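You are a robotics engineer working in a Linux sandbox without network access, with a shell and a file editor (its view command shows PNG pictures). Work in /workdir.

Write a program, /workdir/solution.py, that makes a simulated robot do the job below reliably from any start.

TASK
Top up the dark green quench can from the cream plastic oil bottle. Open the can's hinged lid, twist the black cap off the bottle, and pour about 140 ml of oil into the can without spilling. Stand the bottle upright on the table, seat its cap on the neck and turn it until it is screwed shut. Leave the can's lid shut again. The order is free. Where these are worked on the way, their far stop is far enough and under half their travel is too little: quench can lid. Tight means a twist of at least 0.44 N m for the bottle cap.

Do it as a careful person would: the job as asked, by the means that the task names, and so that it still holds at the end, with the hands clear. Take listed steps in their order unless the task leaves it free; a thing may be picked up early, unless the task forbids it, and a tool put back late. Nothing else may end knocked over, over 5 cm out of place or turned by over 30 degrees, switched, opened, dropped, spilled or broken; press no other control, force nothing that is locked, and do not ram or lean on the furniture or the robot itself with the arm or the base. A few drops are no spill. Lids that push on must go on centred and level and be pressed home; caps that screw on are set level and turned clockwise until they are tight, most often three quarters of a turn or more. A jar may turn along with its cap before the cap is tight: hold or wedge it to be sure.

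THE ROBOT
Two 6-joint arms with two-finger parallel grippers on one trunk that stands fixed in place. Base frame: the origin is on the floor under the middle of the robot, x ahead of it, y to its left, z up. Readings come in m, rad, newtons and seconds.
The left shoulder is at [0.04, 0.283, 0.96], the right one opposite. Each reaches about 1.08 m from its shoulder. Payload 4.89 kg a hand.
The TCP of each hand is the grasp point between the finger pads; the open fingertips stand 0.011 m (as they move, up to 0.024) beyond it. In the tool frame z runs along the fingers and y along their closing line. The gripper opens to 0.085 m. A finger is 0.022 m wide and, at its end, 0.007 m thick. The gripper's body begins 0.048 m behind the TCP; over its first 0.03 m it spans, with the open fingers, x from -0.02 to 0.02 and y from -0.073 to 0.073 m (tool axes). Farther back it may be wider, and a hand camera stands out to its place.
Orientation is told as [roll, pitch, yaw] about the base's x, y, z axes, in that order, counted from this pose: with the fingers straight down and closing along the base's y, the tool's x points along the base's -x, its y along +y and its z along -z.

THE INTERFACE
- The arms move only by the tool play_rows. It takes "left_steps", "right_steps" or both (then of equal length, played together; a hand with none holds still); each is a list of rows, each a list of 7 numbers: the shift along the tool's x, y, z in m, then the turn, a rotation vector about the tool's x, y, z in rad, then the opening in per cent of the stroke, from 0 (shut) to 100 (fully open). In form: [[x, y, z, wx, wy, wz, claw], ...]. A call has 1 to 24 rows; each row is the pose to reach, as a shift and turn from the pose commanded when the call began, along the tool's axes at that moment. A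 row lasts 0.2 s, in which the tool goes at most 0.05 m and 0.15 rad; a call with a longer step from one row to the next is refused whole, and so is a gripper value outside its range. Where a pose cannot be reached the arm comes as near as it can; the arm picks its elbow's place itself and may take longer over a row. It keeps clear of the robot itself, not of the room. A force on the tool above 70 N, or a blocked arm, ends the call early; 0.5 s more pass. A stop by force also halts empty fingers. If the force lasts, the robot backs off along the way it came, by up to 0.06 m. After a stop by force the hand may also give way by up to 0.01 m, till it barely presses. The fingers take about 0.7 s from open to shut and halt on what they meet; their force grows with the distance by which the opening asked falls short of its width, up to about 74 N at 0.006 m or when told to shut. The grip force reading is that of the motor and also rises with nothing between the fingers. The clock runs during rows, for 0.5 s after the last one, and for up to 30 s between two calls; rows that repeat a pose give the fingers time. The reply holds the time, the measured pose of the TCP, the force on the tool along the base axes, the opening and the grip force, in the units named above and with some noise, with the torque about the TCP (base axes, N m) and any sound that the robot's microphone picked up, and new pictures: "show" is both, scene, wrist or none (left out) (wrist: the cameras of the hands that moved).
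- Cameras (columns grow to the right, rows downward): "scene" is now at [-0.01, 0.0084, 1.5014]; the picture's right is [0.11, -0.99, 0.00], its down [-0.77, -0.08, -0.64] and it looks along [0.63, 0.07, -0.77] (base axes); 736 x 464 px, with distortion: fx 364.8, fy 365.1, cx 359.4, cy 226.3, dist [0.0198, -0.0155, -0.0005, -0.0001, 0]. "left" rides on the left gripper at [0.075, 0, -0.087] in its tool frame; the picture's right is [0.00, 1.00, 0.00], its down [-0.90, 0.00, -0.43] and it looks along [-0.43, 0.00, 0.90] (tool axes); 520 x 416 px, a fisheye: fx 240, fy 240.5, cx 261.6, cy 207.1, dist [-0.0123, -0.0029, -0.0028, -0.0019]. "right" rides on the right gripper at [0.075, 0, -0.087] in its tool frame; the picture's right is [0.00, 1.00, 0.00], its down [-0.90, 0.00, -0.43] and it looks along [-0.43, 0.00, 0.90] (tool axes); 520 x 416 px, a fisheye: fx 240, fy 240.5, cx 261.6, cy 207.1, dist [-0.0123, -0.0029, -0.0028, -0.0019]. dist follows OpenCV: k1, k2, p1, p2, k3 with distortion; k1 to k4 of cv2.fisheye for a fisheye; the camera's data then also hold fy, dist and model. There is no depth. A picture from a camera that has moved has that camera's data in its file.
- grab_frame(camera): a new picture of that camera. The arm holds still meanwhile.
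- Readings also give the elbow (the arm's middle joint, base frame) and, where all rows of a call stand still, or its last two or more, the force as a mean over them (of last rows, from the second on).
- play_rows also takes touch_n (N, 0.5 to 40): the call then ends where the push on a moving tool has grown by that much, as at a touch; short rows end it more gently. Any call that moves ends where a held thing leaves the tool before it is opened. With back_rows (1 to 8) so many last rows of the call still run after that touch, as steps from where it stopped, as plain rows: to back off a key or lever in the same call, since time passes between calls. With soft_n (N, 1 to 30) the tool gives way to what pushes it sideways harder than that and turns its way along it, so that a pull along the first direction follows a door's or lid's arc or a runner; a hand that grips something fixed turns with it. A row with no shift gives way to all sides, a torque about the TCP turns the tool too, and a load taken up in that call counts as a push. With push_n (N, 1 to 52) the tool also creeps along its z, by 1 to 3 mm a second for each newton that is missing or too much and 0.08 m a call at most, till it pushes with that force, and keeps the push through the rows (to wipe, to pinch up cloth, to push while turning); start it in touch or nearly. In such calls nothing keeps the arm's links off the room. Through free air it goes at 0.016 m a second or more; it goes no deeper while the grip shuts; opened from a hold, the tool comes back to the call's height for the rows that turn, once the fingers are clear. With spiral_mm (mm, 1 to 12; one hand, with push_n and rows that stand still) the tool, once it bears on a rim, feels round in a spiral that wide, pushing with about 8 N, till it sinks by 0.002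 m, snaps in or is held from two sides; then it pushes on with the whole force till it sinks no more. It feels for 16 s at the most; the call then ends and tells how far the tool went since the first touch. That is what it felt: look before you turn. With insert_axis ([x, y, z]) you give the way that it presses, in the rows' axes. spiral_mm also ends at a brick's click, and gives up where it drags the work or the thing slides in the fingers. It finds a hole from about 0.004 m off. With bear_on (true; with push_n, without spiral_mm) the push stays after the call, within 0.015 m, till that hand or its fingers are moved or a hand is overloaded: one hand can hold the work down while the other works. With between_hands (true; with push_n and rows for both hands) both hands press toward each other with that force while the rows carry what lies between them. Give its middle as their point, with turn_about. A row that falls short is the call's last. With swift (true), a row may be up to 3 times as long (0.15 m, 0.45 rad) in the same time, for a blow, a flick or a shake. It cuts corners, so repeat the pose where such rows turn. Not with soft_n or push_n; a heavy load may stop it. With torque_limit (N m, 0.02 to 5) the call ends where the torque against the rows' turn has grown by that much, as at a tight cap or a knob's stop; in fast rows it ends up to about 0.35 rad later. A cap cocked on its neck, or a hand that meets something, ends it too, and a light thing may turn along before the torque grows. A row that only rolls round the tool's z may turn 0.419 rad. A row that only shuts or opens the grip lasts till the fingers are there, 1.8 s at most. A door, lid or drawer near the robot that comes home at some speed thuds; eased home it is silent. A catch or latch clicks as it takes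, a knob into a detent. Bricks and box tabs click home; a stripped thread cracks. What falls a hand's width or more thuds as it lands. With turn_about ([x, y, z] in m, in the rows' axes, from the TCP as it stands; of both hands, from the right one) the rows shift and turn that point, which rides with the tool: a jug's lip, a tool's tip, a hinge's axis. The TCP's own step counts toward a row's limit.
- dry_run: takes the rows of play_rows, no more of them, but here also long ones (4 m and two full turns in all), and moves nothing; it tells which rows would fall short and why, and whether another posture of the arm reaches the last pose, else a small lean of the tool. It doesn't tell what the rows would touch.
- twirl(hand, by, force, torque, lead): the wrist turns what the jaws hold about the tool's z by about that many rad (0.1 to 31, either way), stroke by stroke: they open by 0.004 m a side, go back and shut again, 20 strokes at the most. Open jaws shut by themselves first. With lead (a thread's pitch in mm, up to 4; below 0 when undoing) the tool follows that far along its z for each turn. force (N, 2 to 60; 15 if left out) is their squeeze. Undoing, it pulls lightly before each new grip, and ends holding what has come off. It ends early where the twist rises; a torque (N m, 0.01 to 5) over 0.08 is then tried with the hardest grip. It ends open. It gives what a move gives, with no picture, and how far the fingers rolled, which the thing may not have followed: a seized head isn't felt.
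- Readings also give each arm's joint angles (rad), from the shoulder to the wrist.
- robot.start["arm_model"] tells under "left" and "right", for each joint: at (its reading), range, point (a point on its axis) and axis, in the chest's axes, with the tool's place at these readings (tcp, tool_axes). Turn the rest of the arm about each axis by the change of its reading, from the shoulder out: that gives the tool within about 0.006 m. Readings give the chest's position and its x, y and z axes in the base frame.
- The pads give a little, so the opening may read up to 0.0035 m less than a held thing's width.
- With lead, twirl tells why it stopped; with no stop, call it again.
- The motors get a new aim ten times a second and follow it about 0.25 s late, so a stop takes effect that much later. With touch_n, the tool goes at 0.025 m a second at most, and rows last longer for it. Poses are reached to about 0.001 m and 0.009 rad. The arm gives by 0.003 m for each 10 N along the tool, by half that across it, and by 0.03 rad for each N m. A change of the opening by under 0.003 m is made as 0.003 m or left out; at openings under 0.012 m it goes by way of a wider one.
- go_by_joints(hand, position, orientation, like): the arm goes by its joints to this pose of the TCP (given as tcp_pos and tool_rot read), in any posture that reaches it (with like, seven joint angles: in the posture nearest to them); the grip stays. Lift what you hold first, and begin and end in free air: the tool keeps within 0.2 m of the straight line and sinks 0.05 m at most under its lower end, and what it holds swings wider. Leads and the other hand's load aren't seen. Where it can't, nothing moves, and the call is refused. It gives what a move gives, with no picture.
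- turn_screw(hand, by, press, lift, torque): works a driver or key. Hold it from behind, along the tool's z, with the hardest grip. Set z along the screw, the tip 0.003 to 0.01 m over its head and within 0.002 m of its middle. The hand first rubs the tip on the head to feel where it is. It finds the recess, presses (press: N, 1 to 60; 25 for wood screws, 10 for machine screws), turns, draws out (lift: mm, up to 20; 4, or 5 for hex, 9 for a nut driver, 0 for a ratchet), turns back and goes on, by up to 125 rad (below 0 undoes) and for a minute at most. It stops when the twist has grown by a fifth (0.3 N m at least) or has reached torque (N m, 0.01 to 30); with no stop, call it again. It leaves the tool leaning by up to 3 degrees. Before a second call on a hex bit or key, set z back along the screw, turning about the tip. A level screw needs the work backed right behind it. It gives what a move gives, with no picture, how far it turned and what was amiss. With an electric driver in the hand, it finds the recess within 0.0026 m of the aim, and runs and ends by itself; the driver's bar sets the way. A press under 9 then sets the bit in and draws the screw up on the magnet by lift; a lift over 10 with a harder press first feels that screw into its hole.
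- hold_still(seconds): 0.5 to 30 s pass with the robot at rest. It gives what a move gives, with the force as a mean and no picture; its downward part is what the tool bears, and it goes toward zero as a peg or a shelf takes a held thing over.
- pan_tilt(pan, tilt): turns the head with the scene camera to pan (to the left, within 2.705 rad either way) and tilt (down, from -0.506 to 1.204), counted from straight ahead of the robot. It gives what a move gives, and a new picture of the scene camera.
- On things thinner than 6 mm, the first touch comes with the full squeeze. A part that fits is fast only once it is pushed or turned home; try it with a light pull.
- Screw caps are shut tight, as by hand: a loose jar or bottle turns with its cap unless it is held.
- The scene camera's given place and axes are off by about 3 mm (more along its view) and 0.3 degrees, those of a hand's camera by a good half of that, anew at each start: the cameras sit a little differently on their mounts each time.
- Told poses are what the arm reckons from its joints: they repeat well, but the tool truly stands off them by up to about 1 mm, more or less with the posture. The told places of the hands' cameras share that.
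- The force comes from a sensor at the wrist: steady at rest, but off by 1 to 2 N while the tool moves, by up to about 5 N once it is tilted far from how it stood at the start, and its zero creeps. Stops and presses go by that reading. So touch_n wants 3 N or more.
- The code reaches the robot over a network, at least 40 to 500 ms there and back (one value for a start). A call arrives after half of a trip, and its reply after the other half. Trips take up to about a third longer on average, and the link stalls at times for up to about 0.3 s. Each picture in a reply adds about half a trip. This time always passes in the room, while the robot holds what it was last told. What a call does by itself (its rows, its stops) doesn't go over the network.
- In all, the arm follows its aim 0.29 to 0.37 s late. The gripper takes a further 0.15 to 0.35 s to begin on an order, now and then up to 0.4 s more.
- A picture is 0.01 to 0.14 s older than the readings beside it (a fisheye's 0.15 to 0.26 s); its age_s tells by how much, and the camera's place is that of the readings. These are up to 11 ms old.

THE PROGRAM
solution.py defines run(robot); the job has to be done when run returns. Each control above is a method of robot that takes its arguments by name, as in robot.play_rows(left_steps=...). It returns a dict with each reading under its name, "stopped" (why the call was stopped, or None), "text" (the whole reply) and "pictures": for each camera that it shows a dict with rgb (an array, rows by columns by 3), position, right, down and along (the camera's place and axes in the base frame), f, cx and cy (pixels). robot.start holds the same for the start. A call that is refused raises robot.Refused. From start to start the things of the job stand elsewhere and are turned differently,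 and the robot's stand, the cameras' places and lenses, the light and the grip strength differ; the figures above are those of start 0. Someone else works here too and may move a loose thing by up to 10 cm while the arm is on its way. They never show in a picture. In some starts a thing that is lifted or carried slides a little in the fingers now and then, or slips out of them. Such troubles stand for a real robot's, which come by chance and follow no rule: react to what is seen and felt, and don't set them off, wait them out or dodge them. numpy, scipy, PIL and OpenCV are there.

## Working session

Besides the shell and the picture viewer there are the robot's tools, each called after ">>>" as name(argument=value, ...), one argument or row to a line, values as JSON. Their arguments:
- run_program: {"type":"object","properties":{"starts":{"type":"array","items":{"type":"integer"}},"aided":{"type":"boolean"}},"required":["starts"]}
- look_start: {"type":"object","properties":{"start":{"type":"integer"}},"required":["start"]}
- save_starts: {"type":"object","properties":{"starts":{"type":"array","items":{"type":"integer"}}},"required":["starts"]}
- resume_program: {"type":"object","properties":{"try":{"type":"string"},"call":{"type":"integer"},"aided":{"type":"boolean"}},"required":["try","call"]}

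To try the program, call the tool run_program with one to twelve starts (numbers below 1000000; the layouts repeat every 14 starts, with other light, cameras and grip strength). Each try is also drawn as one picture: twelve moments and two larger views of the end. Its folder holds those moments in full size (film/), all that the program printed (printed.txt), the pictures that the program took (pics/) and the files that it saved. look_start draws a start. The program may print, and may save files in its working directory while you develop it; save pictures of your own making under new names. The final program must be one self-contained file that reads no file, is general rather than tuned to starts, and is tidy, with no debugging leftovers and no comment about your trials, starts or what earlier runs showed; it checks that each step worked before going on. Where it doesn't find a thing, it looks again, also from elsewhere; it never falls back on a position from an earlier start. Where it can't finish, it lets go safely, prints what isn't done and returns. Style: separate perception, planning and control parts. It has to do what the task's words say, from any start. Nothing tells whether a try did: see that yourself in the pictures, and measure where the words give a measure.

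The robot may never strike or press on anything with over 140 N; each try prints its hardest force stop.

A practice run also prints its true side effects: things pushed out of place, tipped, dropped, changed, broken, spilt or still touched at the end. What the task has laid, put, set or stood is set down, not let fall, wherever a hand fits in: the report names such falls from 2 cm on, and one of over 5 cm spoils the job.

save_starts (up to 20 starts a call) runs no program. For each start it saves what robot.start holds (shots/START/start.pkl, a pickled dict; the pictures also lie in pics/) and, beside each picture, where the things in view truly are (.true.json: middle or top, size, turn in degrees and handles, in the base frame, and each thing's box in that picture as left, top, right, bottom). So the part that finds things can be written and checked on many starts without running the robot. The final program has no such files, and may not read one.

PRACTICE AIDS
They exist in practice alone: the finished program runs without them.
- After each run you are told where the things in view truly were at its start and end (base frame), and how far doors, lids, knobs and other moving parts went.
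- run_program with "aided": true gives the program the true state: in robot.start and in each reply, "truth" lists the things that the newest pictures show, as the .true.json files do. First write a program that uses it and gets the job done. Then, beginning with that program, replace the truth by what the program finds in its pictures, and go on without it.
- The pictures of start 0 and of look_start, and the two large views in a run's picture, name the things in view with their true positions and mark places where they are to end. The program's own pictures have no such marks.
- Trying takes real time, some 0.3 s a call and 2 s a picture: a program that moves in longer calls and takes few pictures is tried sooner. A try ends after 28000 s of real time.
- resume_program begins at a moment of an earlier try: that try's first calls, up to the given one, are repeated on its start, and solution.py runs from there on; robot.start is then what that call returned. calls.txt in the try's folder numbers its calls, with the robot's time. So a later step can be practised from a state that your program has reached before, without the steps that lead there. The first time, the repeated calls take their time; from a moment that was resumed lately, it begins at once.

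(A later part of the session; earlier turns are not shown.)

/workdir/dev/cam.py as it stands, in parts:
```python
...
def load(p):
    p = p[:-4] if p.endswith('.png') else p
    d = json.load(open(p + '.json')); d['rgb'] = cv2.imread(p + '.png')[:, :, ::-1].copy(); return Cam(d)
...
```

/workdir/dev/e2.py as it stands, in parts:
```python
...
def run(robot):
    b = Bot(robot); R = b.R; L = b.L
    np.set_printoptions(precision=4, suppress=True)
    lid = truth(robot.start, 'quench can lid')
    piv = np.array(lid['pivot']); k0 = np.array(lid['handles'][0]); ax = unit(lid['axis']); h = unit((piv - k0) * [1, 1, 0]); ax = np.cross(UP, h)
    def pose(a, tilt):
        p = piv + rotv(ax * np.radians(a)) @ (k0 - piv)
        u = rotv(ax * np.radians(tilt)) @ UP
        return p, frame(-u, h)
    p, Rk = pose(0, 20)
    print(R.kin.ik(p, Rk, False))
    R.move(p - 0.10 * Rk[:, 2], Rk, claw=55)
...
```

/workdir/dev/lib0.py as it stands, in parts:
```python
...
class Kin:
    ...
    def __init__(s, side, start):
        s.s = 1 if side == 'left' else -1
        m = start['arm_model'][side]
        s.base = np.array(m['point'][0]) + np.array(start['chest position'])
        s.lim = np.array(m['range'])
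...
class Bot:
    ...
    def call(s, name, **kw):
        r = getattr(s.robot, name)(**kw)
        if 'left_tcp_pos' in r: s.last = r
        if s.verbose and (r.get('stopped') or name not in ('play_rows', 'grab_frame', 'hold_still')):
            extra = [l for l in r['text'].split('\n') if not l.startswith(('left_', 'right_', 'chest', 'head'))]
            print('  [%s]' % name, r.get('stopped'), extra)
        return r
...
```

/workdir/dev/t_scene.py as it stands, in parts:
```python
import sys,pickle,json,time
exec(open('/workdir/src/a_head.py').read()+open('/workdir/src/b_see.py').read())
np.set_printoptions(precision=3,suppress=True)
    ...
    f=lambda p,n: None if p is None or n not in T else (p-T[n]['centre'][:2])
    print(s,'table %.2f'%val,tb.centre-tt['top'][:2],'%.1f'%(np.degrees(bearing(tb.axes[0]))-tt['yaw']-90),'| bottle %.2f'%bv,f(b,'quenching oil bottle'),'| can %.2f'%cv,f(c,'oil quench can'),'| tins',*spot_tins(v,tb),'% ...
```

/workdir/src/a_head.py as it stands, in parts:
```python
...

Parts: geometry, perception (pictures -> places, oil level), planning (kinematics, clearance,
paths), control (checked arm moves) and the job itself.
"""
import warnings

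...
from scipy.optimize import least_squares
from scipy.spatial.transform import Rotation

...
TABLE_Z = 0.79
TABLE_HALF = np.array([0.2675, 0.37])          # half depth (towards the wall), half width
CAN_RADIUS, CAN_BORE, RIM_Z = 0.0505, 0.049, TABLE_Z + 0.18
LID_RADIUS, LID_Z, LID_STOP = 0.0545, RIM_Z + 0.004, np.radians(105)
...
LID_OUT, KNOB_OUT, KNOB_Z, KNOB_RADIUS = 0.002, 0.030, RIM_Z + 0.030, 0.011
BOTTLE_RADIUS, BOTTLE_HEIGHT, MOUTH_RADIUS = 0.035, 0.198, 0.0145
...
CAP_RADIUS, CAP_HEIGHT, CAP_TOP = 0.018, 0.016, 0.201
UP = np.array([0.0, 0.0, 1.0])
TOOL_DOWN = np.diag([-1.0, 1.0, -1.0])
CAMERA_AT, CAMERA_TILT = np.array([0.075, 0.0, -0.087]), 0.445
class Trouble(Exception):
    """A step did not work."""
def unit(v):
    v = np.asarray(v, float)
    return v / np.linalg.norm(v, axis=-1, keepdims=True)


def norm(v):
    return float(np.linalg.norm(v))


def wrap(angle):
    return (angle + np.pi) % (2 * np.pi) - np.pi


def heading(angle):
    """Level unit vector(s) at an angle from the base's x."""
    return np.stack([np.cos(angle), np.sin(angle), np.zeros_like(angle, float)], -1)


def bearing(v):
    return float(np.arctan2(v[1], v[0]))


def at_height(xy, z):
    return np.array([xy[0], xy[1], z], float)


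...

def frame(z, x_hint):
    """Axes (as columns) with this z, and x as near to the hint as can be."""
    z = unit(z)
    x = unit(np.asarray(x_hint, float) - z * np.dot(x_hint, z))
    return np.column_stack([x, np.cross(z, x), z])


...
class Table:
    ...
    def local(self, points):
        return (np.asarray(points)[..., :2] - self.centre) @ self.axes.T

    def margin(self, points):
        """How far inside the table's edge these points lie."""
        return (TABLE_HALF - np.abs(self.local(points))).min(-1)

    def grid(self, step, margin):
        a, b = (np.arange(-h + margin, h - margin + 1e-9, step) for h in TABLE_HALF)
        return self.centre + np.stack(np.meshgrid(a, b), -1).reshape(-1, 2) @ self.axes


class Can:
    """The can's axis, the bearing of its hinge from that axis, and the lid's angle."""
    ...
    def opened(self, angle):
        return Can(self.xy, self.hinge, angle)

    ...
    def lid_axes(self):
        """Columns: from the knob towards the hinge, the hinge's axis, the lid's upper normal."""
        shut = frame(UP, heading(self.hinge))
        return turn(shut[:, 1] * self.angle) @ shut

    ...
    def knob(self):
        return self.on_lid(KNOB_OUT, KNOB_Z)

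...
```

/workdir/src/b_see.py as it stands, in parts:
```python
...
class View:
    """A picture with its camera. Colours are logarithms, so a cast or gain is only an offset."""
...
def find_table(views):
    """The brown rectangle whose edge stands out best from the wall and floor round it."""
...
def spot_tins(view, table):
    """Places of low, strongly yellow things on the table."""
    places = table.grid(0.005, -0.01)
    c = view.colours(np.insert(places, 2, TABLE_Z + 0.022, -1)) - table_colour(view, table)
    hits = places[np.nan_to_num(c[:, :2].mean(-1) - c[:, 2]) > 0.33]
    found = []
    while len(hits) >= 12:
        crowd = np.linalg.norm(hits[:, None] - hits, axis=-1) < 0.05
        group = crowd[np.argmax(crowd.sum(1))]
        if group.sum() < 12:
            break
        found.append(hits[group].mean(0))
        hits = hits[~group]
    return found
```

View /tmp/m.png

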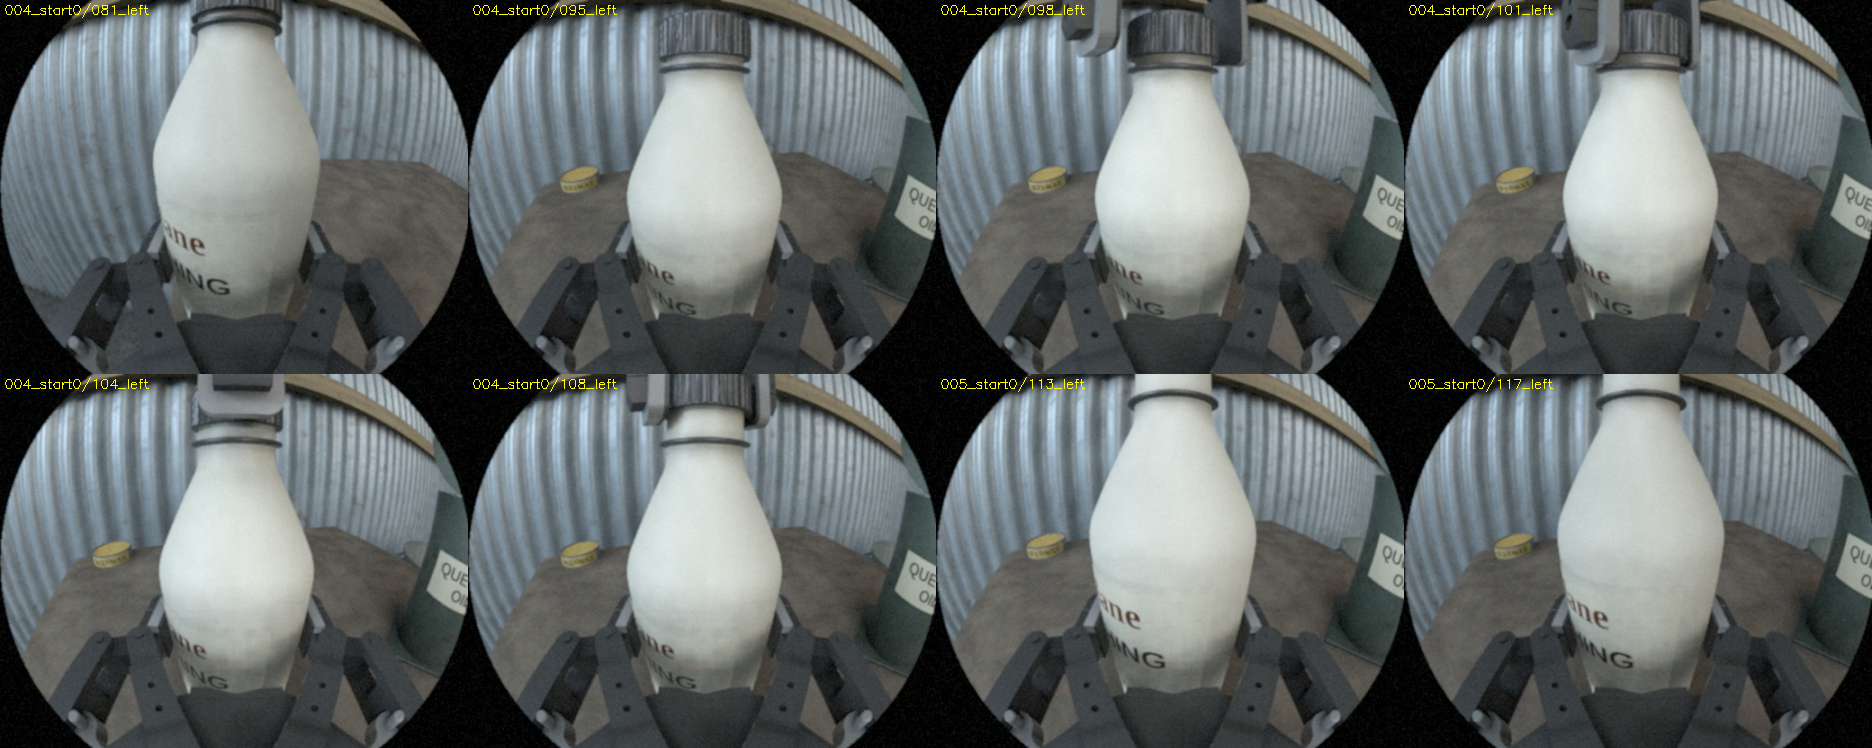

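```bash
cd /workdir; python3 - <<'E'
import re
s=open('src/a_head.py').read()
s=s.replace('''def frame(z, x_hint):
    """Axes (as columns) with this z, and x as near to the hint as can be."""
    z = unit(z)
    x = unit(np.asarray(x_hint, float) - z * np.dot(x_hint, z))
    return np.column_stack([x, np.cross(z, x), z])
''','''def spin(axis, angle):
    """Rotation matrices about x, y or z (0, 1 or 2)."""
    i, j = (axis + 1) % 3, (axis + 2) % 3
    matrix = np.zeros(np.shape(angle) + (3, 3))
    matrix[..., axis, axis] = 1.0
    matrix[..., i, i] = matrix[..., j, j] = np.cos(angle)
    matrix[..., j, i], matrix[..., i, j] = np.sin(angle), -np.sin(angle)
    return matrix


def frame(z, x_hint):
    """Axes (as columns) with this z, and x as near to the hint as can be."""
    z, x = np.broadcast_arrays(unit(z), np.asarray(x_hint, float))
    x = unit(x - z * np.sum(x * z, -1, keepdims=True))
    return np.stack([x, np.cross(z, x), z], -1)


def pose_at(point, axes):
    """Poses as 4 x 4 matrices."""
    pose = np.zeros(np.broadcast_shapes(np.shape(point)[:-1], np.shape(axes)[:-2]) + (4, 4))
    pose[..., :3, :3], pose[..., :3, 3], pose[..., 3, 3] = axes, point, 1.0
    return pose


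def place(pose, local):
    """A point given in the pose's axes, in the base frame."""
    return pose[..., :3, 3] + (pose[..., :3, :3] @ np.asarray(local, float)[..., None])[..., 0]


def shifted(pose, by):
    return pose_at(pose[..., :3, 3] + by, pose[..., :3, :3])


def backed(pose, distance):
    """The pose drawn back along the fingers."""
    return shifted(pose, -distance * pose[..., :3, 2])


def combinations(*choices):
    """One flat array for each list of choices, together holding every combination."""
    return [a.ravel() for a in np.meshgrid(*choices, indexing="ij")]
''')
s=s.replace('''def at_height(xy, z):
    return np.array([xy[0], xy[1], z], float)
''','''def at_height(xy, z):
    return np.insert(np.asarray(xy, float)[..., :2], 2, z, -1)
''')
open('src/a_head.py','w').write(s)
E
cat > src/c_plan.py <<'E'
# ======================================================================================
# Planning. "Ease" is clearance or joint room over the amount wished for: 1 is comfortable,
# 0 is a collision or a limit.
# ======================================================================================

GRIP_HEIGHT = 0.10                  # of the holding hand on the bottle
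CARRY_LIFT = 0.055
CAP_GRIP_Z = TABLE_Z + CAP_TOP + 0.008
LID_OPEN = LID_STOP - np.radians(1.5)
KNOB_OPENING, FULL_OPENING = 0.047, 0.085
KNOB_STANDOFF, BOTTLE_STANDOFF = 0.07, 0.11
MOST_TILT = np.radians(112)
LEAST_EASE = 0.3


def cylinder_distance(points, middle, axis, radius, half_length):
    offset = points - middle
    along = offset @ axis
    radial = np.sqrt(np.maximum(np.sum(offset ** 2, -1) - along ** 2, 0.0)) - radius
    axial = np.abs(along) - half_length
    return np.hypot(np.maximum(radial, 0), np.maximum(axial, 0)) + np.minimum(np.maximum(radial, axial), 0)


def standing_distance(points, xy, radius, height):
    return cylinder_distance(points, at_height(xy, TABLE_Z), UP, radius, height)


@dataclass
class World:
    """What the arms have to keep clear of."""
    table: Table
    can: Can
    bottle: object                  # its place, or None while it is held
    tins: list
    spheres: object = None          # the other arm: centres and radii
    knob: bool = True

    def distance(self, points):
        to_edge = TABLE_HALF[0] - self.table.local(points)[..., 0]
        beam = np.hypot(np.maximum(to_edge + 0.02, 0), np.maximum(np.abs(points[..., 2] - 1.255) - 0.06, 0))
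        can = self.can
        parts = [points[..., 2] - TABLE_Z, to_edge + 0.06, beam,
                 standing_distance(points, can.xy, CAN_RADIUS, RIM_Z - TABLE_Z),
                 cylinder_distance(points, can.lid_centre, can.lid_axes[:, 2], LID_RADIUS, 0.002)]
        parts += [standing_distance(points, tin, 0.048, 0.035) for tin in self.tins]
        if self.knob:
            parts.append(np.linalg.norm(points - can.knob, axis=-1) - KNOB_RADIUS)
        if self.bottle is not None:
            parts += [standing_distance(points, self.bottle, r, h) for r, h in ((0.035, 0.14), (0.02, CAP_TOP))]
        if self.spheres is not None:
            centres, radii = self.spheres
            parts.append((cdist(points.reshape(-1, 3), centres) - radii).min(-1).reshape(points.shape[:-1]) - 0.015)
        return np.min(parts, 0)


def hand_outline(opening, loaded):
    """Spheres round the hand, and the bottle in it: x, y, z, radius, clearance wished for."""
    half, tip = opening / 2, 0.012 - 0.013 * (opening / FULL_OPENING) ** 2
    spheres = [(0, 0, -0.068, 0.02, 0.012), (0.082, 0, -0.1, 0.023, 0.02), (0.055, 0, -0.113, 0.018, 0.02),
               (-0.043, 0, -0.102, 0.026, 0.02)] + [(0, 0, z, 0.042, 0.02) for z in (-0.115, -0.15, -0.19)]
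    for side in (-1, 1):
        spheres += [(0, side * (half + 0.005), z, 0.012, 0.009) for z in (tip, tip - 0.014, tip - 0.028)]
        spheres += [(0, side * (half + 0.012), -0.038, 0.017, 0.015), (0, side * 0.035, -0.085, 0.022, 0.02),
                    (0, side * (0.042 + 0.28 * half), -0.063, 0.021, 0.02)]
    if loaded:
        spheres += [(h - GRIP_HEIGHT, 0, 0, r, 0.012) for h, r in
                    ((0.02, 0.04), (0.055, 0.036), (0.09, 0.036), (0.122, 0.035), (0.155, 0.024), (0.185, 0.018))]
    return np.array(spheres)


class Body:
    """One arm's kinematics and outline. Joint vectors have seven entries, the third unused.

    A level grip with the camera on top needs the wrist flipped: its sixth entry is then negative.
    """
    UPPER, FORE, SIDE, WRIST, HAND = 0.425, 0.392, 0.134, 0.1, 0.2421

    def __init__(self, side, start):
        model = start["arm_model"][side]
        self.sign = 1.0 if side == "left" else -1.0
        self.base = np.add(model["point"][0], start["chest position"])
        self.limits = np.array(model["range"], float)

    def forward(self, q):
        """Tool poses, and points along the arm from the upper arm to the wrist."""
        swing = spin(2, -self.sign * q[..., 0])
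        inward = -self.sign * self.SIDE * swing[..., 1]
        elbow = self.base + self.UPPER * (swing @ spin(1, q[..., 1]))[..., 2]
        wrist = elbow + self.FORE * (swing @ spin(1, q[..., 1] + q[..., 3]))[..., 2]
        axes = swing @ spin(1, q[..., 1] + q[..., 3] - q[..., 4])
        flange = wrist + inward + self.WRIST * axes[..., 0]
        axes = axes @ spin(0, self.sign * (q[..., 5] - np.pi / 2)) @ spin(2, self.sign * q[..., 6]) @ TOOL_DOWN
        points = [self.base + inward + (elbow - self.base) * k for k in (0.5, 0.75, 1.0)]
        points += [elbow + (wrist - elbow) * k for k in np.linspace(0, 1, 6)]
        points += [wrist + inward / 2, wrist + inward, flange]
        return pose_at(flange + self.HAND * axes[..., 2], axes), np.stack(points, -2)

    def inverse(self, pose, flipped):
        """Joint vectors for poses; NaN where out of reach."""
        axes, s = pose[..., :3, :3], self.sign
        flange = pose[..., :3, 3] - self.HAND * axes[..., 2] - self.base
        with np.errstate(invalid="ignore"):
            swing = np.arctan2(flange[..., 1], flange[..., 0]) + s * np.arcsin(
                self.SIDE / np.hypot(flange[..., 0], flange[..., 1]))
            axes = spin(2, -swing) @ axes
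            z, flip = axes[..., 2], -1.0 if flipped else 1.0
            bend = flip * np.arccos(np.clip(-s * z[..., 1], -1, 1))
            pitch = np.arctan2(-flip * z[..., 0], -flip * z[..., 2])
            out = np.sum(flange * heading(swing), -1) - self.WRIST * np.cos(pitch)
            up = flange[..., 2] + self.WRIST * np.sin(pitch)
            elbow = np.arccos((out ** 2 + up ** 2 - self.UPPER ** 2 - self.FORE ** 2) / (2 * self.UPPER * self.FORE))
        lean = np.arctan2(out, up) - np.arctan2(self.FORE * np.sin(elbow), self.UPPER + self.FORE * np.cos(elbow))
        roll = spin(0, s * (np.pi / 2 - bend)) @ spin(1, -pitch) @ axes @ TOOL_DOWN
        return np.stack([-s * swing, lean, 0 * lean, elbow, wrap(lean + elbow - pitch - 1.8) + 1.8, bend,
                         s * np.arctan2(roll[..., 1, 0], roll[..., 0, 0])], -1)

    def outline(self, q, opening, loaded=False):
        """Centres, radii and wished clearances of spheres round the arm; the hand's come last."""
        pose, links = self.forward(q)
        hand = hand_outline(opening, loaded)
        centres = np.concatenate([links, place(pose[..., None, :, :], hand[:, :3])], -2)
        return centres, np.append(np.full(12, 0.06), hand[:, 3]), np.append(np.full(12, 0.035), hand[:, 4])

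    def ease(self, q, world, opening, loaded=False):
        """The least of joint room, distance from singular postures and clearance, at most 1."""
        room = np.delete(np.minimum(q - self.limits[:, 0], self.limits[:, 1] - q), 2, -1).min(-1) / 0.2
        ease = np.nan_to_num(np.min([room, q[..., 3] / 0.4 - 0.2, np.abs(np.sin(q[..., 5])) / 0.4], 0), nan=-1.0)
        ease, fit = np.minimum(ease, 1.0), ease > 0
        if fit.any():
            centres, radii, wished = self.outline(q[fit], opening, loaded)
            clear = world.distance(centres) - radii
            clear[:, 8:] = np.minimum(clear[:, 8:], centres[:, 8:, 0] - radii[8:] - 0.14)
            own = np.linalg.norm(centres[:, 12:19, None] - centres[:, None, 4:9], axis=-1).min(-1)
            clear[:, 12:19] = np.minimum(clear[:, 12:19], own - radii[12:19] - 0.05)
            ease[fit] = np.minimum(ease[fit], (clear / wished).min(-1))
        return ease

    def path_ease(self, poses, flipped, world, opening, loaded=False):
        """Ease of paths given as poses [path, step]; `world` may be a list with one for each step."""
        q = self.inverse(poses, flipped)
        worlds = world if isinstance(world, list) else [world] * q.shape[1]
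        ease = np.where(np.abs(np.diff(q, axis=1)).max((1, 2), initial=0.0) < 2.0, 1.0, -1.0)
        ease[np.isnan(q).any((1, 2))] = -1.0
        for step, surroundings in enumerate(worlds):
            fit = ease > 0
            ease[fit] = np.minimum(ease[fit], self.ease(q[fit, step], surroundings, opening, loaded))
        return ease


def choose(ease, cost, what):
    """Index of the choice with the most ease less cost, and that value."""
    value = np.where(ease >= LEAST_EASE, ease - cost, -np.inf)
    if not np.isfinite(value).any():
        raise Trouble(f"no clear way to {what}")
    return int(np.argmax(value)), float(value.max())


def plan_route(body, world, start, goal, opening, loaded):
    """Joint vectors to pass from start to goal (in one posture), by raised corners where needed."""
    def corners(q):
        pose = body.forward(q)[0]
        up, back = combinations([0.0, 0.05, 0.12, 0.22], [0.0, 0.08, 0.18])
        inward = unit(at_height(body.base - pose[:3, 3], 0.0))
        return body.inverse(shifted(pose, np.outer(up, UP) + np.outer(back, inward)), q[5] < 0)

    def legs(a, b, samples):
        q = a[..., None, :] + np.linspace(0, 1, samples)[:, None] * (b - a)[..., None, :]
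        return body.ease(q, world, opening, loaded).min(-1), np.nan_to_num(np.linalg.norm(b - a, axis=-1))

    def settled(ease):
        return np.where(ease >= ends - 0.05, 1.0, ease - max(0.0, min(ends - LEAST_EASE, 0.1)))

    ends = body.ease(np.array([start, goal]), world, opening, loaded).min()
    if settled(legs(start, goal, 40)[0]) == 1.0:
        return [start, goal]
    first, last = corners(start)[:, None], corners(goal)[None]
    parts = [legs(start, first, 12), legs(first, last, 36), legs(last, goal, 12)]
    ease = settled(np.minimum(np.minimum(parts[0][0], parts[1][0]), parts[2][0]))
    best, _ = choose(ease.ravel(), 0.05 * sum(length for _, length in parts).ravel(), "move the arm there")
    i, j = np.unravel_index(best, ease.shape)
    return [start, first[i, 0], last[0, j], goal]


def hanging(point, yaw):
    """Fingers down, the camera on the side of this bearing."""
    return pose_at(point, frame(-UP, heading(yaw)))


def level(point, facing):
    """Fingers level towards this bearing, the camera on top."""
    return pose_at(point, frame(heading(facing), UP))


def rest_pose(body, flipped):
    """High up near the robot, out of the other arm's way; the wrist is flipped here."""
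    if flipped:
        return level([0.48, 0.46 * body.sign, 1.27], -0.35 * body.sign)
    return hanging([0.38, 0.5 * body.sign, 1.27], np.pi)


def plan_view(body, world, target, distance):
    """A pose from which the hand's camera looks down at the target as steeply as it can."""
    lean, side, yaw = combinations([0.0, 0.2, 0.4, 0.6], [-0.8, 0.0, 0.8], np.radians(np.arange(0, 360, 30)))
    home = bearing(body.base - target)
    sight = np.sin(lean)[:, None] * heading(home + side) + np.outer(np.cos(lean), UP)
    axes = frame(-sight, heading(home + yaw)) @ spin(1, CAMERA_TILT - 0.2)
    poses = pose_at(target + distance * sight - axes @ CAMERA_AT, axes)
    best, value = choose(body.path_ease(poses[:, None], False, world, FULL_OPENING),
                         0.4 * lean + 0.02 * np.abs(wrap(yaw)) + 0.01 * np.abs(side), "look from above")
    return poses[best], value


@dataclass
class KnobGrip:
    """The hand's attitude to the lid: turned about the lid's normal, and pivoting on the knob."""
    twist: object
    lean_shut: object
    lean_open: object

    def pose(self, can):
        lean = self.lean_shut + (self.lean_open - self.lean_shut) * can.angle / LID_OPEN
        axes = can.lid_axes @ spin(2, self.twist) @ spin(1, lean) @ TOOL_DOWN
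        return backed(pose_at(can.knob, axes), 0.008)


def plan_lid(body, world):
    """How to hold the knob so that the hand can follow the lid's whole swing."""
    twist, shut, wide = (np.radians(a) for a in
                         combinations(np.arange(-180, 180, 15), np.arange(-60, 61, 20), np.arange(-100, 101, 20)))
    cans = [world.can.opened(a) for a in np.linspace(0, LID_OPEN, 7)]
    path = [KnobGrip(twist, shut, wide).pose(can) for can in cans]
    path = np.stack([backed(path[0], KNOB_STANDOFF)] + path + [backed(path[-1], KNOB_STANDOFF)], 1)
    worlds = [replace(world, can=can, knob=False) for can in cans[:1] + cans + cans[-1:]]
    slant = np.arccos(np.clip(-path[:, :, 2, 2], -1, 1)).max(1)
    cost = 0.08 * np.abs(np.sin(twist)) + 0.04 * (np.abs(shut) + np.abs(wide) + np.abs(wide - shut)) + 0.1 * slant
    best, value = choose(body.path_ease(path, False, worlds, KNOB_OPENING), cost, "swing the lid")
    return KnobGrip(twist[best], shut[best], wide[best]), value


def holding_ease(body, world, places, facings):
    """Ease of coming to a standing bottle from the side, and of lifting it."""
    grips = level(at_height(places, TABLE_Z + GRIP_HEIGHT), facings)
    free = replace(world, bottle=None)
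    way_in = np.stack([backed(grips, d) for d in (BOTTLE_STANDOFF, BOTTLE_STANDOFF / 2, 0.0)], 1)
    return np.minimum(body.path_ease(way_in, True, free, FULL_OPENING),
                      body.path_ease(shifted(grips, CARRY_LIFT * UP)[:, None], True, free, FULL_OPENING, True))


def awkwardness(body, places, facings):
    """How far a level hand points away from straight out of its arm."""
    out = np.asarray(places)[..., :2] - body.base[:2]
    return np.abs(wrap(facings - np.arctan2(out[..., 1], out[..., 0])))


def plan_grasp(body, world):
    """The bearing along which to take the bottle."""
    facings = np.radians(np.arange(-110, 111, 5))
    best, value = choose(holding_ease(body, world, world.bottle, facings),
                         0.1 * awkwardness(body, world.bottle, facings), "reach the bottle")
    return facings[best], value


def cap_views(xy, yaw):
    """Two poses, a quarter turn apart, with the camera straight above this place."""
    yaws = np.stack([yaw - np.pi / 4, yaw + np.pi / 4], -1)
    return hanging(at_height(xy, CAP_GRIP_Z + 0.055)[..., None, :] - CAMERA_AT[0] * heading(yaws), yaws)


def middle_yaw(body, xy):
    """The yaw of a hanging hand at which its last joint is in the middle of its range."""
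    return np.pi + body.sign * body.inverse(hanging(at_height(xy, CAP_GRIP_Z), np.pi), False)[..., 6] * -1.0


def plan_bench(holder, turner, world):
    """Where and along which bearing one hand holds the standing bottle while the other turns its cap."""
    places = world.table.grid(0.03, 0.07)
    if world.bottle is not None:
        places = np.vstack([world.bottle, places])
    start = places[0] if world.bottle is not None else world.can.xy
    free = replace(world, bottle=None)
    yaw = np.nan_to_num(middle_yaw(turner, places))
    turns = hanging(at_height(places, CAP_GRIP_Z)[:, None], yaw[:, None] + np.linspace(-2.4, 2.4, 7))
    ease = np.minimum(turner.path_ease(turns, False, free, 0.06),
                      turner.path_ease(cap_views(places, yaw), False, free, FULL_OPENING))
    ease = np.minimum(ease, (standing_distance(at_height(places, TABLE_Z), world.can.xy, 0.085, 1.0) - 0.035) / 0.04)
    for tin in world.tins:
        ease = np.minimum(ease, (np.linalg.norm(places - tin, axis=-1) - 0.08) / 0.03)
    index, facings = combinations(np.flatnonzero(ease >= LEAST_EASE), np.radians(np.arange(-90, 91, 10)))
    if not len(index):
        raise Trouble("no room to work on the cap")
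    carry = np.linalg.norm(places[index] - start, axis=-1)
    ease = np.minimum(ease[index], holding_ease(holder, world, places[index], facings))
    cost = 0.1 * awkwardness(holder, places[index], facings) + 0.4 * carry + 0.08 * (carry > 0)
    for _ in range(len(index)):
        best, value = choose(ease, cost, "work on the cap with both hands")
        xy, facing = places[index[best]], facings[best]
        held = holder.outline(holder.inverse(level(at_height(xy, TABLE_Z + GRIP_HEIGHT), facing), True), FULL_OPENING)
        beside = turner.path_ease(cap_views(xy, yaw[index[best]])[None], False,
                                  replace(free, spheres=held[:2]), FULL_OPENING)[0]
        if beside >= ease[best] - 0.1:
            return xy, facing, value
        ease[best] = beside
    raise Trouble("no room to work on the cap")


@dataclass
class Pour:
    """The level hand points along `facing` and rolls one way or the other (`sense`)."""
    facing: object
    sense: object
    TILTS = np.radians([0, 40, 55, 70, 90, 115])
    LIP_BACK = [0.115, 0.028, 0.022, 0.018, 0.015, 0.012]       # from the can's axis
    LIP_OVER = [0.075, 0.075, 0.062, 0.05, 0.038, 0.03]         # above its rim

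    def pose(self, can_xy, tilt, mouth=(BOTTLE_HEIGHT - GRIP_HEIGHT, 0.0, 0.0)):
        """The hand's pose at this tilt, for a bottle whose mouth lies at `mouth` in the tool's axes."""
        upright = frame(heading(self.facing), UP)
        sense = np.asarray(self.sense, float)[..., None]
        lip = (at_height(can_xy, RIM_Z + np.interp(tilt, self.TILTS, self.LIP_OVER))
               - np.interp(tilt, self.TILTS, self.LIP_BACK) * sense * upright[..., 1])
        axes = upright @ spin(2, self.sense * tilt)
        return pose_at(place(pose_at(lip, axes), -(mouth + sense * [0.0, MOUTH_RADIUS, 0.0])), axes)

    def lookout(self, can_xy):
        """A pose short of the can, with the bottle upright, from which the camera sees the rim."""
        return shifted(backed(self.pose(can_xy, 0.0), 0.08), 0.04 * UP)


def plan_pour(body, world):
    facings, senses = combinations(np.radians(np.arange(-100, 101, 5)), [-1.0, 1.0])
    ways, xy = Pour(facings, senses), world.can.xy
    path = np.stack([ways.lookout(xy)] + [ways.pose(xy, t) for t in np.linspace(0, MOST_TILT, 9)], 1)
    across = np.cos(facings - senses * np.pi / 2 - world.can.hinge)
    best, value = choose(body.path_ease(path, True, replace(world, bottle=None), 0.07, True),
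                         0.1 * awkwardness(body, path[:, -1, :3, 3], facings) + 0.05 * (1 - across), "pour")
    return Pour(facings[best], senses[best]), value


def plan_wait(body, world, busy):
    """Where the hand with the cap waits over the table, clear of the spheres that the other arm sweeps."""
    places = world.table.grid(0.05, 0.07)
    index, height = combinations(np.arange(len(places)), [0.08, 0.2, 0.32, 0.45])
    poses = hanging(at_height(places[index], TABLE_Z + height), np.nan_to_num(middle_yaw(body, places[index])))
    ease = body.path_ease(poses[:, None], False, replace(world, spheres=(busy[0], busy[1] + 0.04)), 0.04)
    ease = np.minimum(ease, np.linalg.norm(places[index] - world.can.xy, axis=-1) / 0.14)
    if ease.max() < 0.8:
        return rest_pose(body, False)
    return poses[choose(ease, 0.5 * height - 0.3 * np.minimum(world.table.margin(places[index]), 0.15), "wait")[0]]


E
sed -i 's/^import warnings$/import warnings\nfrom dataclasses import dataclass, replace/; s/^from scipy.spatial.transform import Rotation/from scipy.spatial.distance import cdist\nfrom scipy.spatial.transform import Rotation/' src/a_head.py
cat > dev/common.py <<'E'
import sys, json, pickle, time, types, glob, os
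import numpy as np
def build(parts='abc'):
    src=''.join(open(f).read() for f in sorted(glob.glob('/workdir/src/*.py')) if os.path.basename(f)[0] in parts)
    m=types.ModuleType('sol'); sys.modules['sol']=m; open('/tmp/sol_build.py','w').write(src); exec(compile(src,'/tmp/sol_build.py','exec'),m.__dict__); return m
def shot(n):
    d=pickle.load(open(f'/workdir/shots/{n}/start.pkl','rb'))
    T={}
    for c in ('scene','left','right'):
        for t in json.load(open(f'/workdir/shots/{n}/pics/000_{c}.true.json'))['things']: T[t['name']]=t
    return d,T
E
cat > dev/t_plan.py <<'E'
from common import *
S=build(); globals().update({k:v for k,v in S.__dict__.items() if k[0]!='_'})
np.set_printoptions(precision=3,suppress=True)
D=np.degrees
def world_of(n):
    d,T=shot(n); v=View(d['pictures']['scene']); table,_=find_table([v]); lid=T['quench can lid']
    xy=np.array(T['oil quench can']['centre'][:2]); can=Can(xy,bearing(np.array(lid['pivot'][:2])-lid['handles'][0][:2]))
    return d,World(table,can,np.array(T['quenching oil bottle']['centre'][:2]),spot_tins(v,table))
def tr(f,*a):
    try: return f(*a)
    except Trouble as e: return None
if __name__=='__main__':
  for n in range(14):
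    d,w=world_of(n); B={s:Body(s,d) for s in ('left','right')}; t0=time.time()
    for s,b in B.items():
        q=np.array(d[s+'_joint angles']); assert norm(b.forward(q)[0][:3,3]-d[s+'_tcp_pos'])<0.002; assert norm(b.inverse(b.forward(q)[0],False)-q)<1e-6
        y=middle_yaw(b,np.array([.6,0.])); assert abs(b.inverse(hanging([.6,0,1.],y),False)[6])<1e-3, b.inverse(hanging([.6,0,1.],y),False)
    print(n,'can',w.can.xy,round(D(w.can.hinge)),'bottle',w.bottle,'table',w.table.centre,'tins',np.array(w.tins))
    wo=replace(w,can=w.can.opened(LID_OPEN))
    for s,o in (('left','right'),('right','left')):
        b=B[s]; v=tr(plan_view,b,w,at_height(w.can.xy,LID_Z),0.2); l=tr(plan_lid,b,w); g=tr(plan_grasp,b,wo); be=tr(plan_bench,b,B[o],wo); p=tr(plan_pour,b,wo)
        print('   ',s,'view',v and round(v[1],2),'lid',l and (D([l[0].twist,l[0].lean_shut,l[0].lean_open]).round(),round(l[1],2)),'grasp',g and (round(D(g[0])),round(g[1],2)),
          'bench',be and (be[0],round(D(be[1])),round(be[2],2)),'pour',p and (round(D(p[0].facing)),int(p[0].sense),round(p[1],2)))
    print('    t',round(time.time()-t0,1))
E
sed -i 's/places = table.grid(0.005, -0.01)/places = table.grid(0.005, 0.015)/' src/b_see.py
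cd dev; python3 t_plan.py
```

```text
0 can [ 0.59  -0.126] -66 bottle [0.659 0.325] table [0.764 0.014] tins [[0.986 0.273]]
    left view 0.97 lid (array([  30.,  -20., -100.]), 0.22) grasp (-10, 1.0) bench (array([0.596, 0.104]), -30, 0.83) pour (-35, 1, 0.7)
    right view 1.0 lid (array([-180.,    0.,   80.]), 0.85) grasp (40, 0.98) bench (array([0.659, 0.325]), 40, 0.98) pour (40, 1, 0.72)
    t 0.2
1 can [ 0.792 -0.245] -80 bottle [0.67  0.146] table [0.82  0.011] tins [[0.998 0.268]]
    left view 0.87 lid None grasp (-25, 1.0) bench (array([0.622, 0.101]), -30, 0.89) pour (-35, 1, 0.71)
    right view 0.98 lid (array([-180.,    0.,   80.]), 0.85) grasp (45, 1.0) bench (array([0.67 , 0.146]), 40, 1.0) pour (20, 1, 0.73)
    t 0.2
2 can [ 0.804 -0.159] 160 bottle [0.786 0.111] table [ 0.819 -0.088] tins [[0.69  0.194]]
    left view 0.88 lid (array([-180.,  -40.,   60.]), 0.78) grasp (5, 0.95) bench (array([0.677, 0.025]), -30, 0.86) pour None
    right view 0.97 lid (array([-180.,    0.,   80.]), 0.85) grasp (10, 0.95) bench (array([0.719, 0.068]), 40, 0.88) pour (30, -1, 0.69)
    t 0.2
3 can [ 0.807 -0.194] 3 bottle [0.709 0.07 ] table [0.71  0.064] tins [[0.817 0.216]]
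    left view 0.87 lid None grasp (-30, 1.0) bench (array([0.662, 0.034]), -30, 0.89) pour (-45, -1, 0.72)
    right view 0.97 lid None grasp (35, 1.0) bench (array([0.709, 0.07 ]), 40, 0.99) pour (25, 1, 0.7)
    t 0.2
4 can [ 0.736 -0.295] 101 bottle [ 0.708 -0.113] table [0.724 0.013] tins [[0.819 0.135]]
    left view 0.87 lid (array([-165.,  -40.,   60.]), 0.76) grasp (-40, 1.0) bench (array([ 0.711, -0.078]), -40, 0.9) pour (-35, -1, 0.5)
    right view 1.0 lid (array([-180.,    0.,   80.]), 0.85) grasp (25, 1.0) bench (array([ 0.649, -0.051]), 30, 0.88) pour (5, -1, 0.72)
    t 0.3
5 can [ 0.735 -0.263] -73 bottle [0.519 0.108] table [0.721 0.006] tins [[0.764 0.266]]
    left view 0.87 lid None grasp (-50, 0.65) bench (array([0.555, 0.098]), -30, 0.9) pour (-40, 1, 0.71)
    right view 1.0 lid (array([-180.,    0.,   80.]), 0.85) grasp (50, 1.0) bench (array([0.519, 0.108]), 50, 1.0) pour (20, 1, 0.73)
    t 0.2
6 can [ 0.891 -0.146] -41 bottle [0.542 0.04 ] table [ 0.756 -0.035] tins [[0.91 0.22]]
    left view 0.8 lid None grasp (-40, 1.0) bench (array([0.542, 0.04 ]), -40, 1.0) pour (-25, 1, 0.69)
    right view 0.96 lid (array([ 45., -40., -80.]), 0.74) grasp (45, 1.0) bench (array([0.542, 0.04 ]), 40, 0.99) pour (25, 1, 0.72)
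    t 0.2
7 can [ 0.831 -0.262] 20 bottle [0.701 0.049] table [ 0.81  -0.236] tins [[ 0.812 -0.   ]]
    left view 0.79 lid None grasp (-30, 1.0) bench (array([0.673, 0.033]), -30, 0.9) pour (-45, -1, 0.72)
    right view 0.97 lid None grasp (35, 1.0) bench (array([0.701, 0.049]), 40, 0.99) pour (5, -1, 0.69)
    t 0.1
8 can [ 0.579 -0.277] -92 bottle [ 0.543 -0.001] table [ 0.716 -0.034] tins [[0.95  0.206]]
    left view 0.96 lid None grasp (-40, 1.0) bench (array([ 0.543, -0.001]), -40, 1.0) pour (-45, 1, 0.71)
    right view 1.0 lid (array([-180.,    0.,   80.]), 0.85) grasp (40, 1.0) bench (array([ 0.543, -0.001]), 40, 1.0) pour (20, 1, 0.72)
    t 0.3
9 can [ 0.852 -0.067] 135 bottle [0.584 0.104] table [ 0.755 -0.04 ] tins [[0.983 0.216]]
    left view 0.88 lid (array([-180.,  -40.,   60.]), 0.78) grasp (-30, 1.0) bench (array([0.584, 0.104]), -30, 1.0) pour None
    right view 0.96 lid (array([-180.,  -40.,   60.]), 0.78) grasp (45, 1.0) bench (array([0.584, 0.104]), 50, 0.99) pour (20, -1, 0.72)
    t 0.2
10 can [ 0.875 -0.238] 164 bottle [ 0.536 -0.051] table [0.715 0.012] tins [[0.814 0.124]]
    left view 0.79 lid (array([150., -60.,  40.]), 0.45) grasp (-45, 1.0) bench (array([ 0.536, -0.051]), -40, 0.99) pour None
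    right view 0.96 lid (array([-180.,  -20.,   80.]), 0.82) grasp (40, 1.0) bench (array([ 0.536, -0.051]), 40, 1.0) pour (35, -1, 0.67)
    t 0.2
11 can [ 0.837 -0.259] -4 bottle [0.724 0.148] table [ 0.821 -0.05 ] tins [[1.051 0.216]]
    left view 0.79 lid None grasp (-20, 1.0) bench (array([0.624, 0.071]), -30, 0.87) pour (-45, -1, 0.71)
    right view 0.97 lid None grasp (40, 1.0) bench (array([0.724, 0.148]), 40, 1.0) pour (20, 1, 0.7)
    t 0.1
12 can [ 0.748 -0.26 ] 94 bottle [0.625 0.066] table [0.808 0.011] tins [[0.915 0.155]]
    left view 0.87 lid (array([ 15.,  40., -60.]), 0.76) grasp (-30, 1.0) bench (array([0.625, 0.066]), -30, 1.0) pour (-35, -1, 0.69)
    right view 0.99 lid (array([-180.,    0.,   80.]), 0.85) grasp (40, 1.0) bench (array([0.625, 0.066]), 40, 1.0) pour (5, -1, 0.73)
    t 0.2
13 can [ 0.571 -0.187] -80 bottle [0.583 0.057] table [0.766 0.012] tins [[0.783 0.268]]
    left view 0.97 lid (array([-150.,   20.,  100.]), 0.26) grasp (-35, 1.0) bench (array([0.583, 0.057]), -30, 0.99) pour (-40, 1, 0.71)
    right view 1.0 lid (array([-180.,    0.,   80.]), 0.85) grasp (20, 0.96) bench (array([0.583, 0.057]), 20, 0.96) pour (35, 1, 0.72)
    t 0.3
```

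```bash
cd /workdir/dev; cat > t_lid.py <<'E'
from t_plan import *
for n in (3,7,11,6):
    d,w=world_of(n)
    for side in ('right','left'):
      b=Body(side,d)
      for flipped in (False,True):
        tw,le=combinations(np.radians(np.arange(-180,180,10)),np.radians(np.arange(-130,131,10)))
        print(n,side,flipped)
        tab={}
        for a in (0,30,60,80,103.5):
            can=w.can.opened(np.radians(a)); P=KnobGrip(tw,le,le).pose(can); ww=replace(w,can=can,knob=False)
            e=b.path_ease(P[:,None],flipped,ww,KNOB_OPENING)
            tab[a]=e.reshape(36,-1)
        for i in range(36):
            m=min(tab[a][i].max() for a in tab)
            if m>0.25: print('   tw',-180+10*i,round(m,2),*[f"{a}:[{-130+10*np.flatnonzero(tab[a][i]>0.25).min()},{-130+10*np.flatnonzero(tab[a][i]>0.25).max()}]{tab[a][i].max():.2f}" for a in tab])
E
python3 t_lid.py
```

```text
3 right False
   tw 10 0.34 0:[-90,20]1.00 30:[-110,-20]1.00 60:[-110,-60]1.00 80:[-110,-80]1.00 103.5:[-110,-110]0.34
   tw 20 0.28 0:[-90,20]1.00 30:[-110,-20]1.00 60:[-110,-60]1.00 80:[-110,-80]1.00 103.5:[-110,-110]0.28
   tw 40 0.28 0:[-100,20]1.00 30:[-100,-20]1.00 60:[-100,-60]1.00 80:[-100,-80]0.99 103.5:[-100,-100]0.28
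3 right True
   tw -80 0.36 0:[80,80]0.78 30:[90,90]0.36 60:[90,90]0.36 80:[90,90]0.36 103.5:[90,90]0.36
   tw 100 0.36 0:[-90,-80]0.78 30:[-90,-90]0.36 60:[-90,-90]0.36 80:[-90,-90]0.36 103.5:[-90,-90]0.36
   tw 110 0.27 0:[-90,-90]0.27 30:[-90,-90]0.27 60:[-90,-90]0.27 80:[-90,-90]0.27 103.5:[-90,-80]0.77
3 left False
3 left True
7 right False
   tw -20 0.28 0:[-90,20]1.00 30:[-110,-20]1.00 60:[-110,-60]1.00 80:[-110,-80]1.00 103.5:[-110,-110]0.28
7 right True
7 left False
7 left True
11 right False
   tw 20 0.28 0:[-90,20]1.00 30:[-110,-20]1.00 60:[-110,-60]1.00 80:[-110,-80]1.00 103.5:[-110,-110]0.28
11 right True
   tw -80 0.36 0:[80,80]0.51 30:[90,90]0.36 60:[90,90]0.36 80:[90,90]0.36 103.5:[90,90]0.36
   tw 100 0.36 0:[-90,-80]0.51 30:[-90,-90]0.36 60:[-90,-90]0.36 80:[-90,-90]0.36 103.5:[-90,-90]0.36
   tw 110 0.27 0:[-90,-90]0.27 30:[-90,-90]0.27 60:[-90,-90]0.27 80:[-90,-90]0.27 103.5:[-90,-80]0.79
11 left False
11 left True
6 right False
   tw -160 0.28 0:[0,100]1.00 30:[30,110]1.00 60:[60,110]1.00 80:[80,110]1.00 103.5:[110,110]0.28
   tw -150 0.49 0:[0,70]1.00 30:[30,100]1.00 60:[50,100]1.00 80:[70,100]1.00 103.5:[100,100]0.49
   tw -140 0.66 0:[0,60]0.66 30:[30,100]1.00 60:[50,100]1.00 80:[60,100]1.00 103.5:[80,100]0.76
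   tw -120 0.3 0:[0,30]0.30 30:[20,90]1.00 60:[40,90]1.00 80:[60,90]1.00 103.5:[70,90]1.00
   tw -110 0.97 0:[0,70]1.00 30:[20,90]1.00 60:[40,90]1.00 80:[50,90]1.00 103.5:[70,90]0.97
   tw -100 0.83 0:[0,80]1.00 30:[20,90]1.00 60:[40,90]1.00 80:[50,90]1.00 103.5:[70,90]0.83
   tw -90 0.89 0:[0,80]1.00 30:[30,90]1.00 60:[50,90]0.99 80:[70,90]0.94 103.5:[80,90]0.89
   tw -80 0.36 0:[0,80]1.00 30:[30,90]1.00 60:[50,90]0.83 80:[80,90]0.89 103.5:[80,90]0.36
   tw -70 0.27 0:[0,80]1.00 30:[30,90]1.00 60:[90,90]0.27 80:[90,90]0.27 103.5:[90,90]0.27
   tw 20 0.28 0:[-100,0]1.00 30:[-110,-30]1.00 60:[-110,-60]1.00 80:[-110,-80]1.00 103.5:[-110,-110]0.28
   tw 30 0.49 0:[-90,0]1.00 30:[-100,-30]1.00 60:[-100,-50]1.00 80:[-100,-70]1.00 103.5:[-100,-100]0.49
   tw 40 0.76 0:[-90,0]1.00 30:[-100,-30]1.00 60:[-100,-50]1.00 80:[-100,-60]1.00 103.5:[-100,-80]0.76
   tw 50 1.0 0:[-90,0]1.00 30:[-90,-20]1.00 60:[-90,-50]1.00 80:[-90,-60]1.00 103.5:[-90,-70]1.00
   tw 60 1.0 0:[-90,0]1.00 30:[-90,-20]1.00 60:[-90,-40]1.00 80:[-90,-60]1.00 103.5:[-90,-70]1.00
   tw 70 0.97 0:[-90,0]1.00 30:[-90,-20]1.00 60:[-90,-40]1.00 80:[-90,-50]1.00 103.5:[-90,-60]0.97
   tw 80 0.83 0:[-90,0]1.00 30:[-90,-20]1.00 60:[-90,-40]1.00 80:[-90,-50]1.00 103.5:[-90,-70]0.83
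   tw 90 0.89 0:[-90,0]1.00 30:[-90,-30]1.00 60:[-90,-50]0.99 80:[-90,-70]0.94 103.5:[-90,-80]0.89
   tw 100 0.36 0:[-90,0]1.00 30:[-90,-30]1.00 60:[-90,-50]0.83 80:[-90,-80]0.89 103.5:[-90,-80]0.36
   tw 110 0.27 0:[-90,0]1.00 30:[-90,-30]1.00 60:[-90,-90]0.27 80:[-90,-90]0.27 103.5:[-90,-90]0.27
6 right True
   tw -100 0.39 0:[50,90]1.00 30:[70,90]1.00 60:[80,90]1.00 80:[90,90]0.47 103.5:[90,90]0.39
   tw -90 0.89 0:[50,90]1.00 30:[70,90]1.00 60:[80,90]0.99 80:[80,90]0.94 103.5:[60,90]0.89
   tw -80 0.83 0:[60,90]1.00 30:[80,90]0.89 60:[70,90]0.83 80:[70,90]0.89 103.5:[50,90]0.89
   tw -70 0.5 0:[80,90]0.78 30:[80,90]0.50 60:[70,90]0.77 80:[70,90]0.83 103.5:[50,90]1.00
   tw 80 0.39 0:[-80,-50]1.00 30:[-90,-80]0.94 60:[-90,-80]1.00 80:[-90,-90]0.47 103.5:[-90,-90]0.39
   tw 90 0.89 0:[-80,-50]1.00 30:[-90,-80]0.99 60:[-90,-80]0.99 80:[-90,-80]0.94 103.5:[-90,-60]0.89
   tw 100 0.83 0:[-80,-60]1.00 30:[-90,-80]0.89 60:[-90,-70]0.83 80:[-90,-70]0.89 103.5:[-90,-50]0.89
   tw 110 0.5 0:[-80,-80]0.78 30:[-90,-80]0.50 60:[-90,-70]0.77 80:[-90,-60]0.83 103.5:[-90,-50]1.00
6 left False
6 left True
```

```bash
cd /workdir/dev; cat > t_lid2.py <<'E'
from t_plan import *
for n in (3,7,11):
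    d,w=world_of(n); b=Body('right',d); print(n, w.table.axes[0], w.table.local(w.can.opened(LID_OPEN).knob))
    for tw in (30,45,60,75,-30,-45,-60,-75,-120,-135):
      for le in (-100,-90,-80,-70,-60):
        if abs(tw)>90: le=-le
        can=w.can.opened(LID_OPEN); P=KnobGrip(np.radians(tw),np.radians(le),np.radians(le)).pose(can); ww=replace(w,can=can,knob=False)
        q=b.inverse(P,False)
        if np.isnan(q).any(): continue
        c,r,wi=b.outline(q,KNOB_OPENING); cl=(ww.distance(c)-r)/wi
        print('  ',tw,le,q.round(2),cl.argmin(),cl.min().round(2),c[cl.argmin()])
E
python3 t_lid2.py
```

```text
3 [ 1.    -0.006] [ 0.203 -0.25 ]
   45 -100 [-0.09  1.05  0.    0.34  1.25  0.81 -0.03] 22 0.22 [ 0.909 -0.245  1.063]
   60 -100 [-0.14  0.97  0.    0.59  1.35  0.56 -0.08] 22 0.0 [ 0.905 -0.246  1.048]
   75 -100 [-0.17  0.94  0.    0.75  1.34  0.31 -0.17] 22 -0.07 [ 0.902 -0.242  1.034]
   -120 100 [-0.14  0.97  0.    0.59  1.35  0.56  3.07] 28 0.0 [ 0.905 -0.246  1.048]
   -135 100 [-0.09  1.05  0.    0.34  1.25  0.81  3.11] 28 0.22 [ 0.909 -0.245  1.063]
7 [1. 0.] [0.12 0.01]
   -60 -100 [ 0.31  1.08  0.    0.47  1.72  2.59 -0.37] 28 0.0 [ 0.901 -0.176  1.048]
   -75 -100 [ 0.34  1.09  0.    0.66  2.14  2.82 -0.61] 28 -0.07 [ 0.9   -0.181  1.034]
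11 [ 1.    -0.006] [ 0.122 -0.215]
   45 -100 [-0.18  1.09  0.    0.26  1.25  0.81  0.02] 22 0.22 [ 0.932 -0.323  1.063]
   60 -100 [-0.22  0.99  0.    0.57  1.4   0.55 -0.01] 22 0.0 [ 0.928 -0.322  1.048]
   75 -100 [-0.26  0.95  0.    0.76  1.47  0.3  -0.06] 22 -0.07 [ 0.925 -0.318  1.034]
   -120 100 [-0.22  0.99  0.    0.57  1.4   0.55  3.13] 28 0.0 [ 0.928 -0.322  1.048]
   -135 100 [-0.18  1.09  0.    0.26  1.25  0.81 -3.12] 28 0.22 [ 0.932 -0.323  1.063]
```

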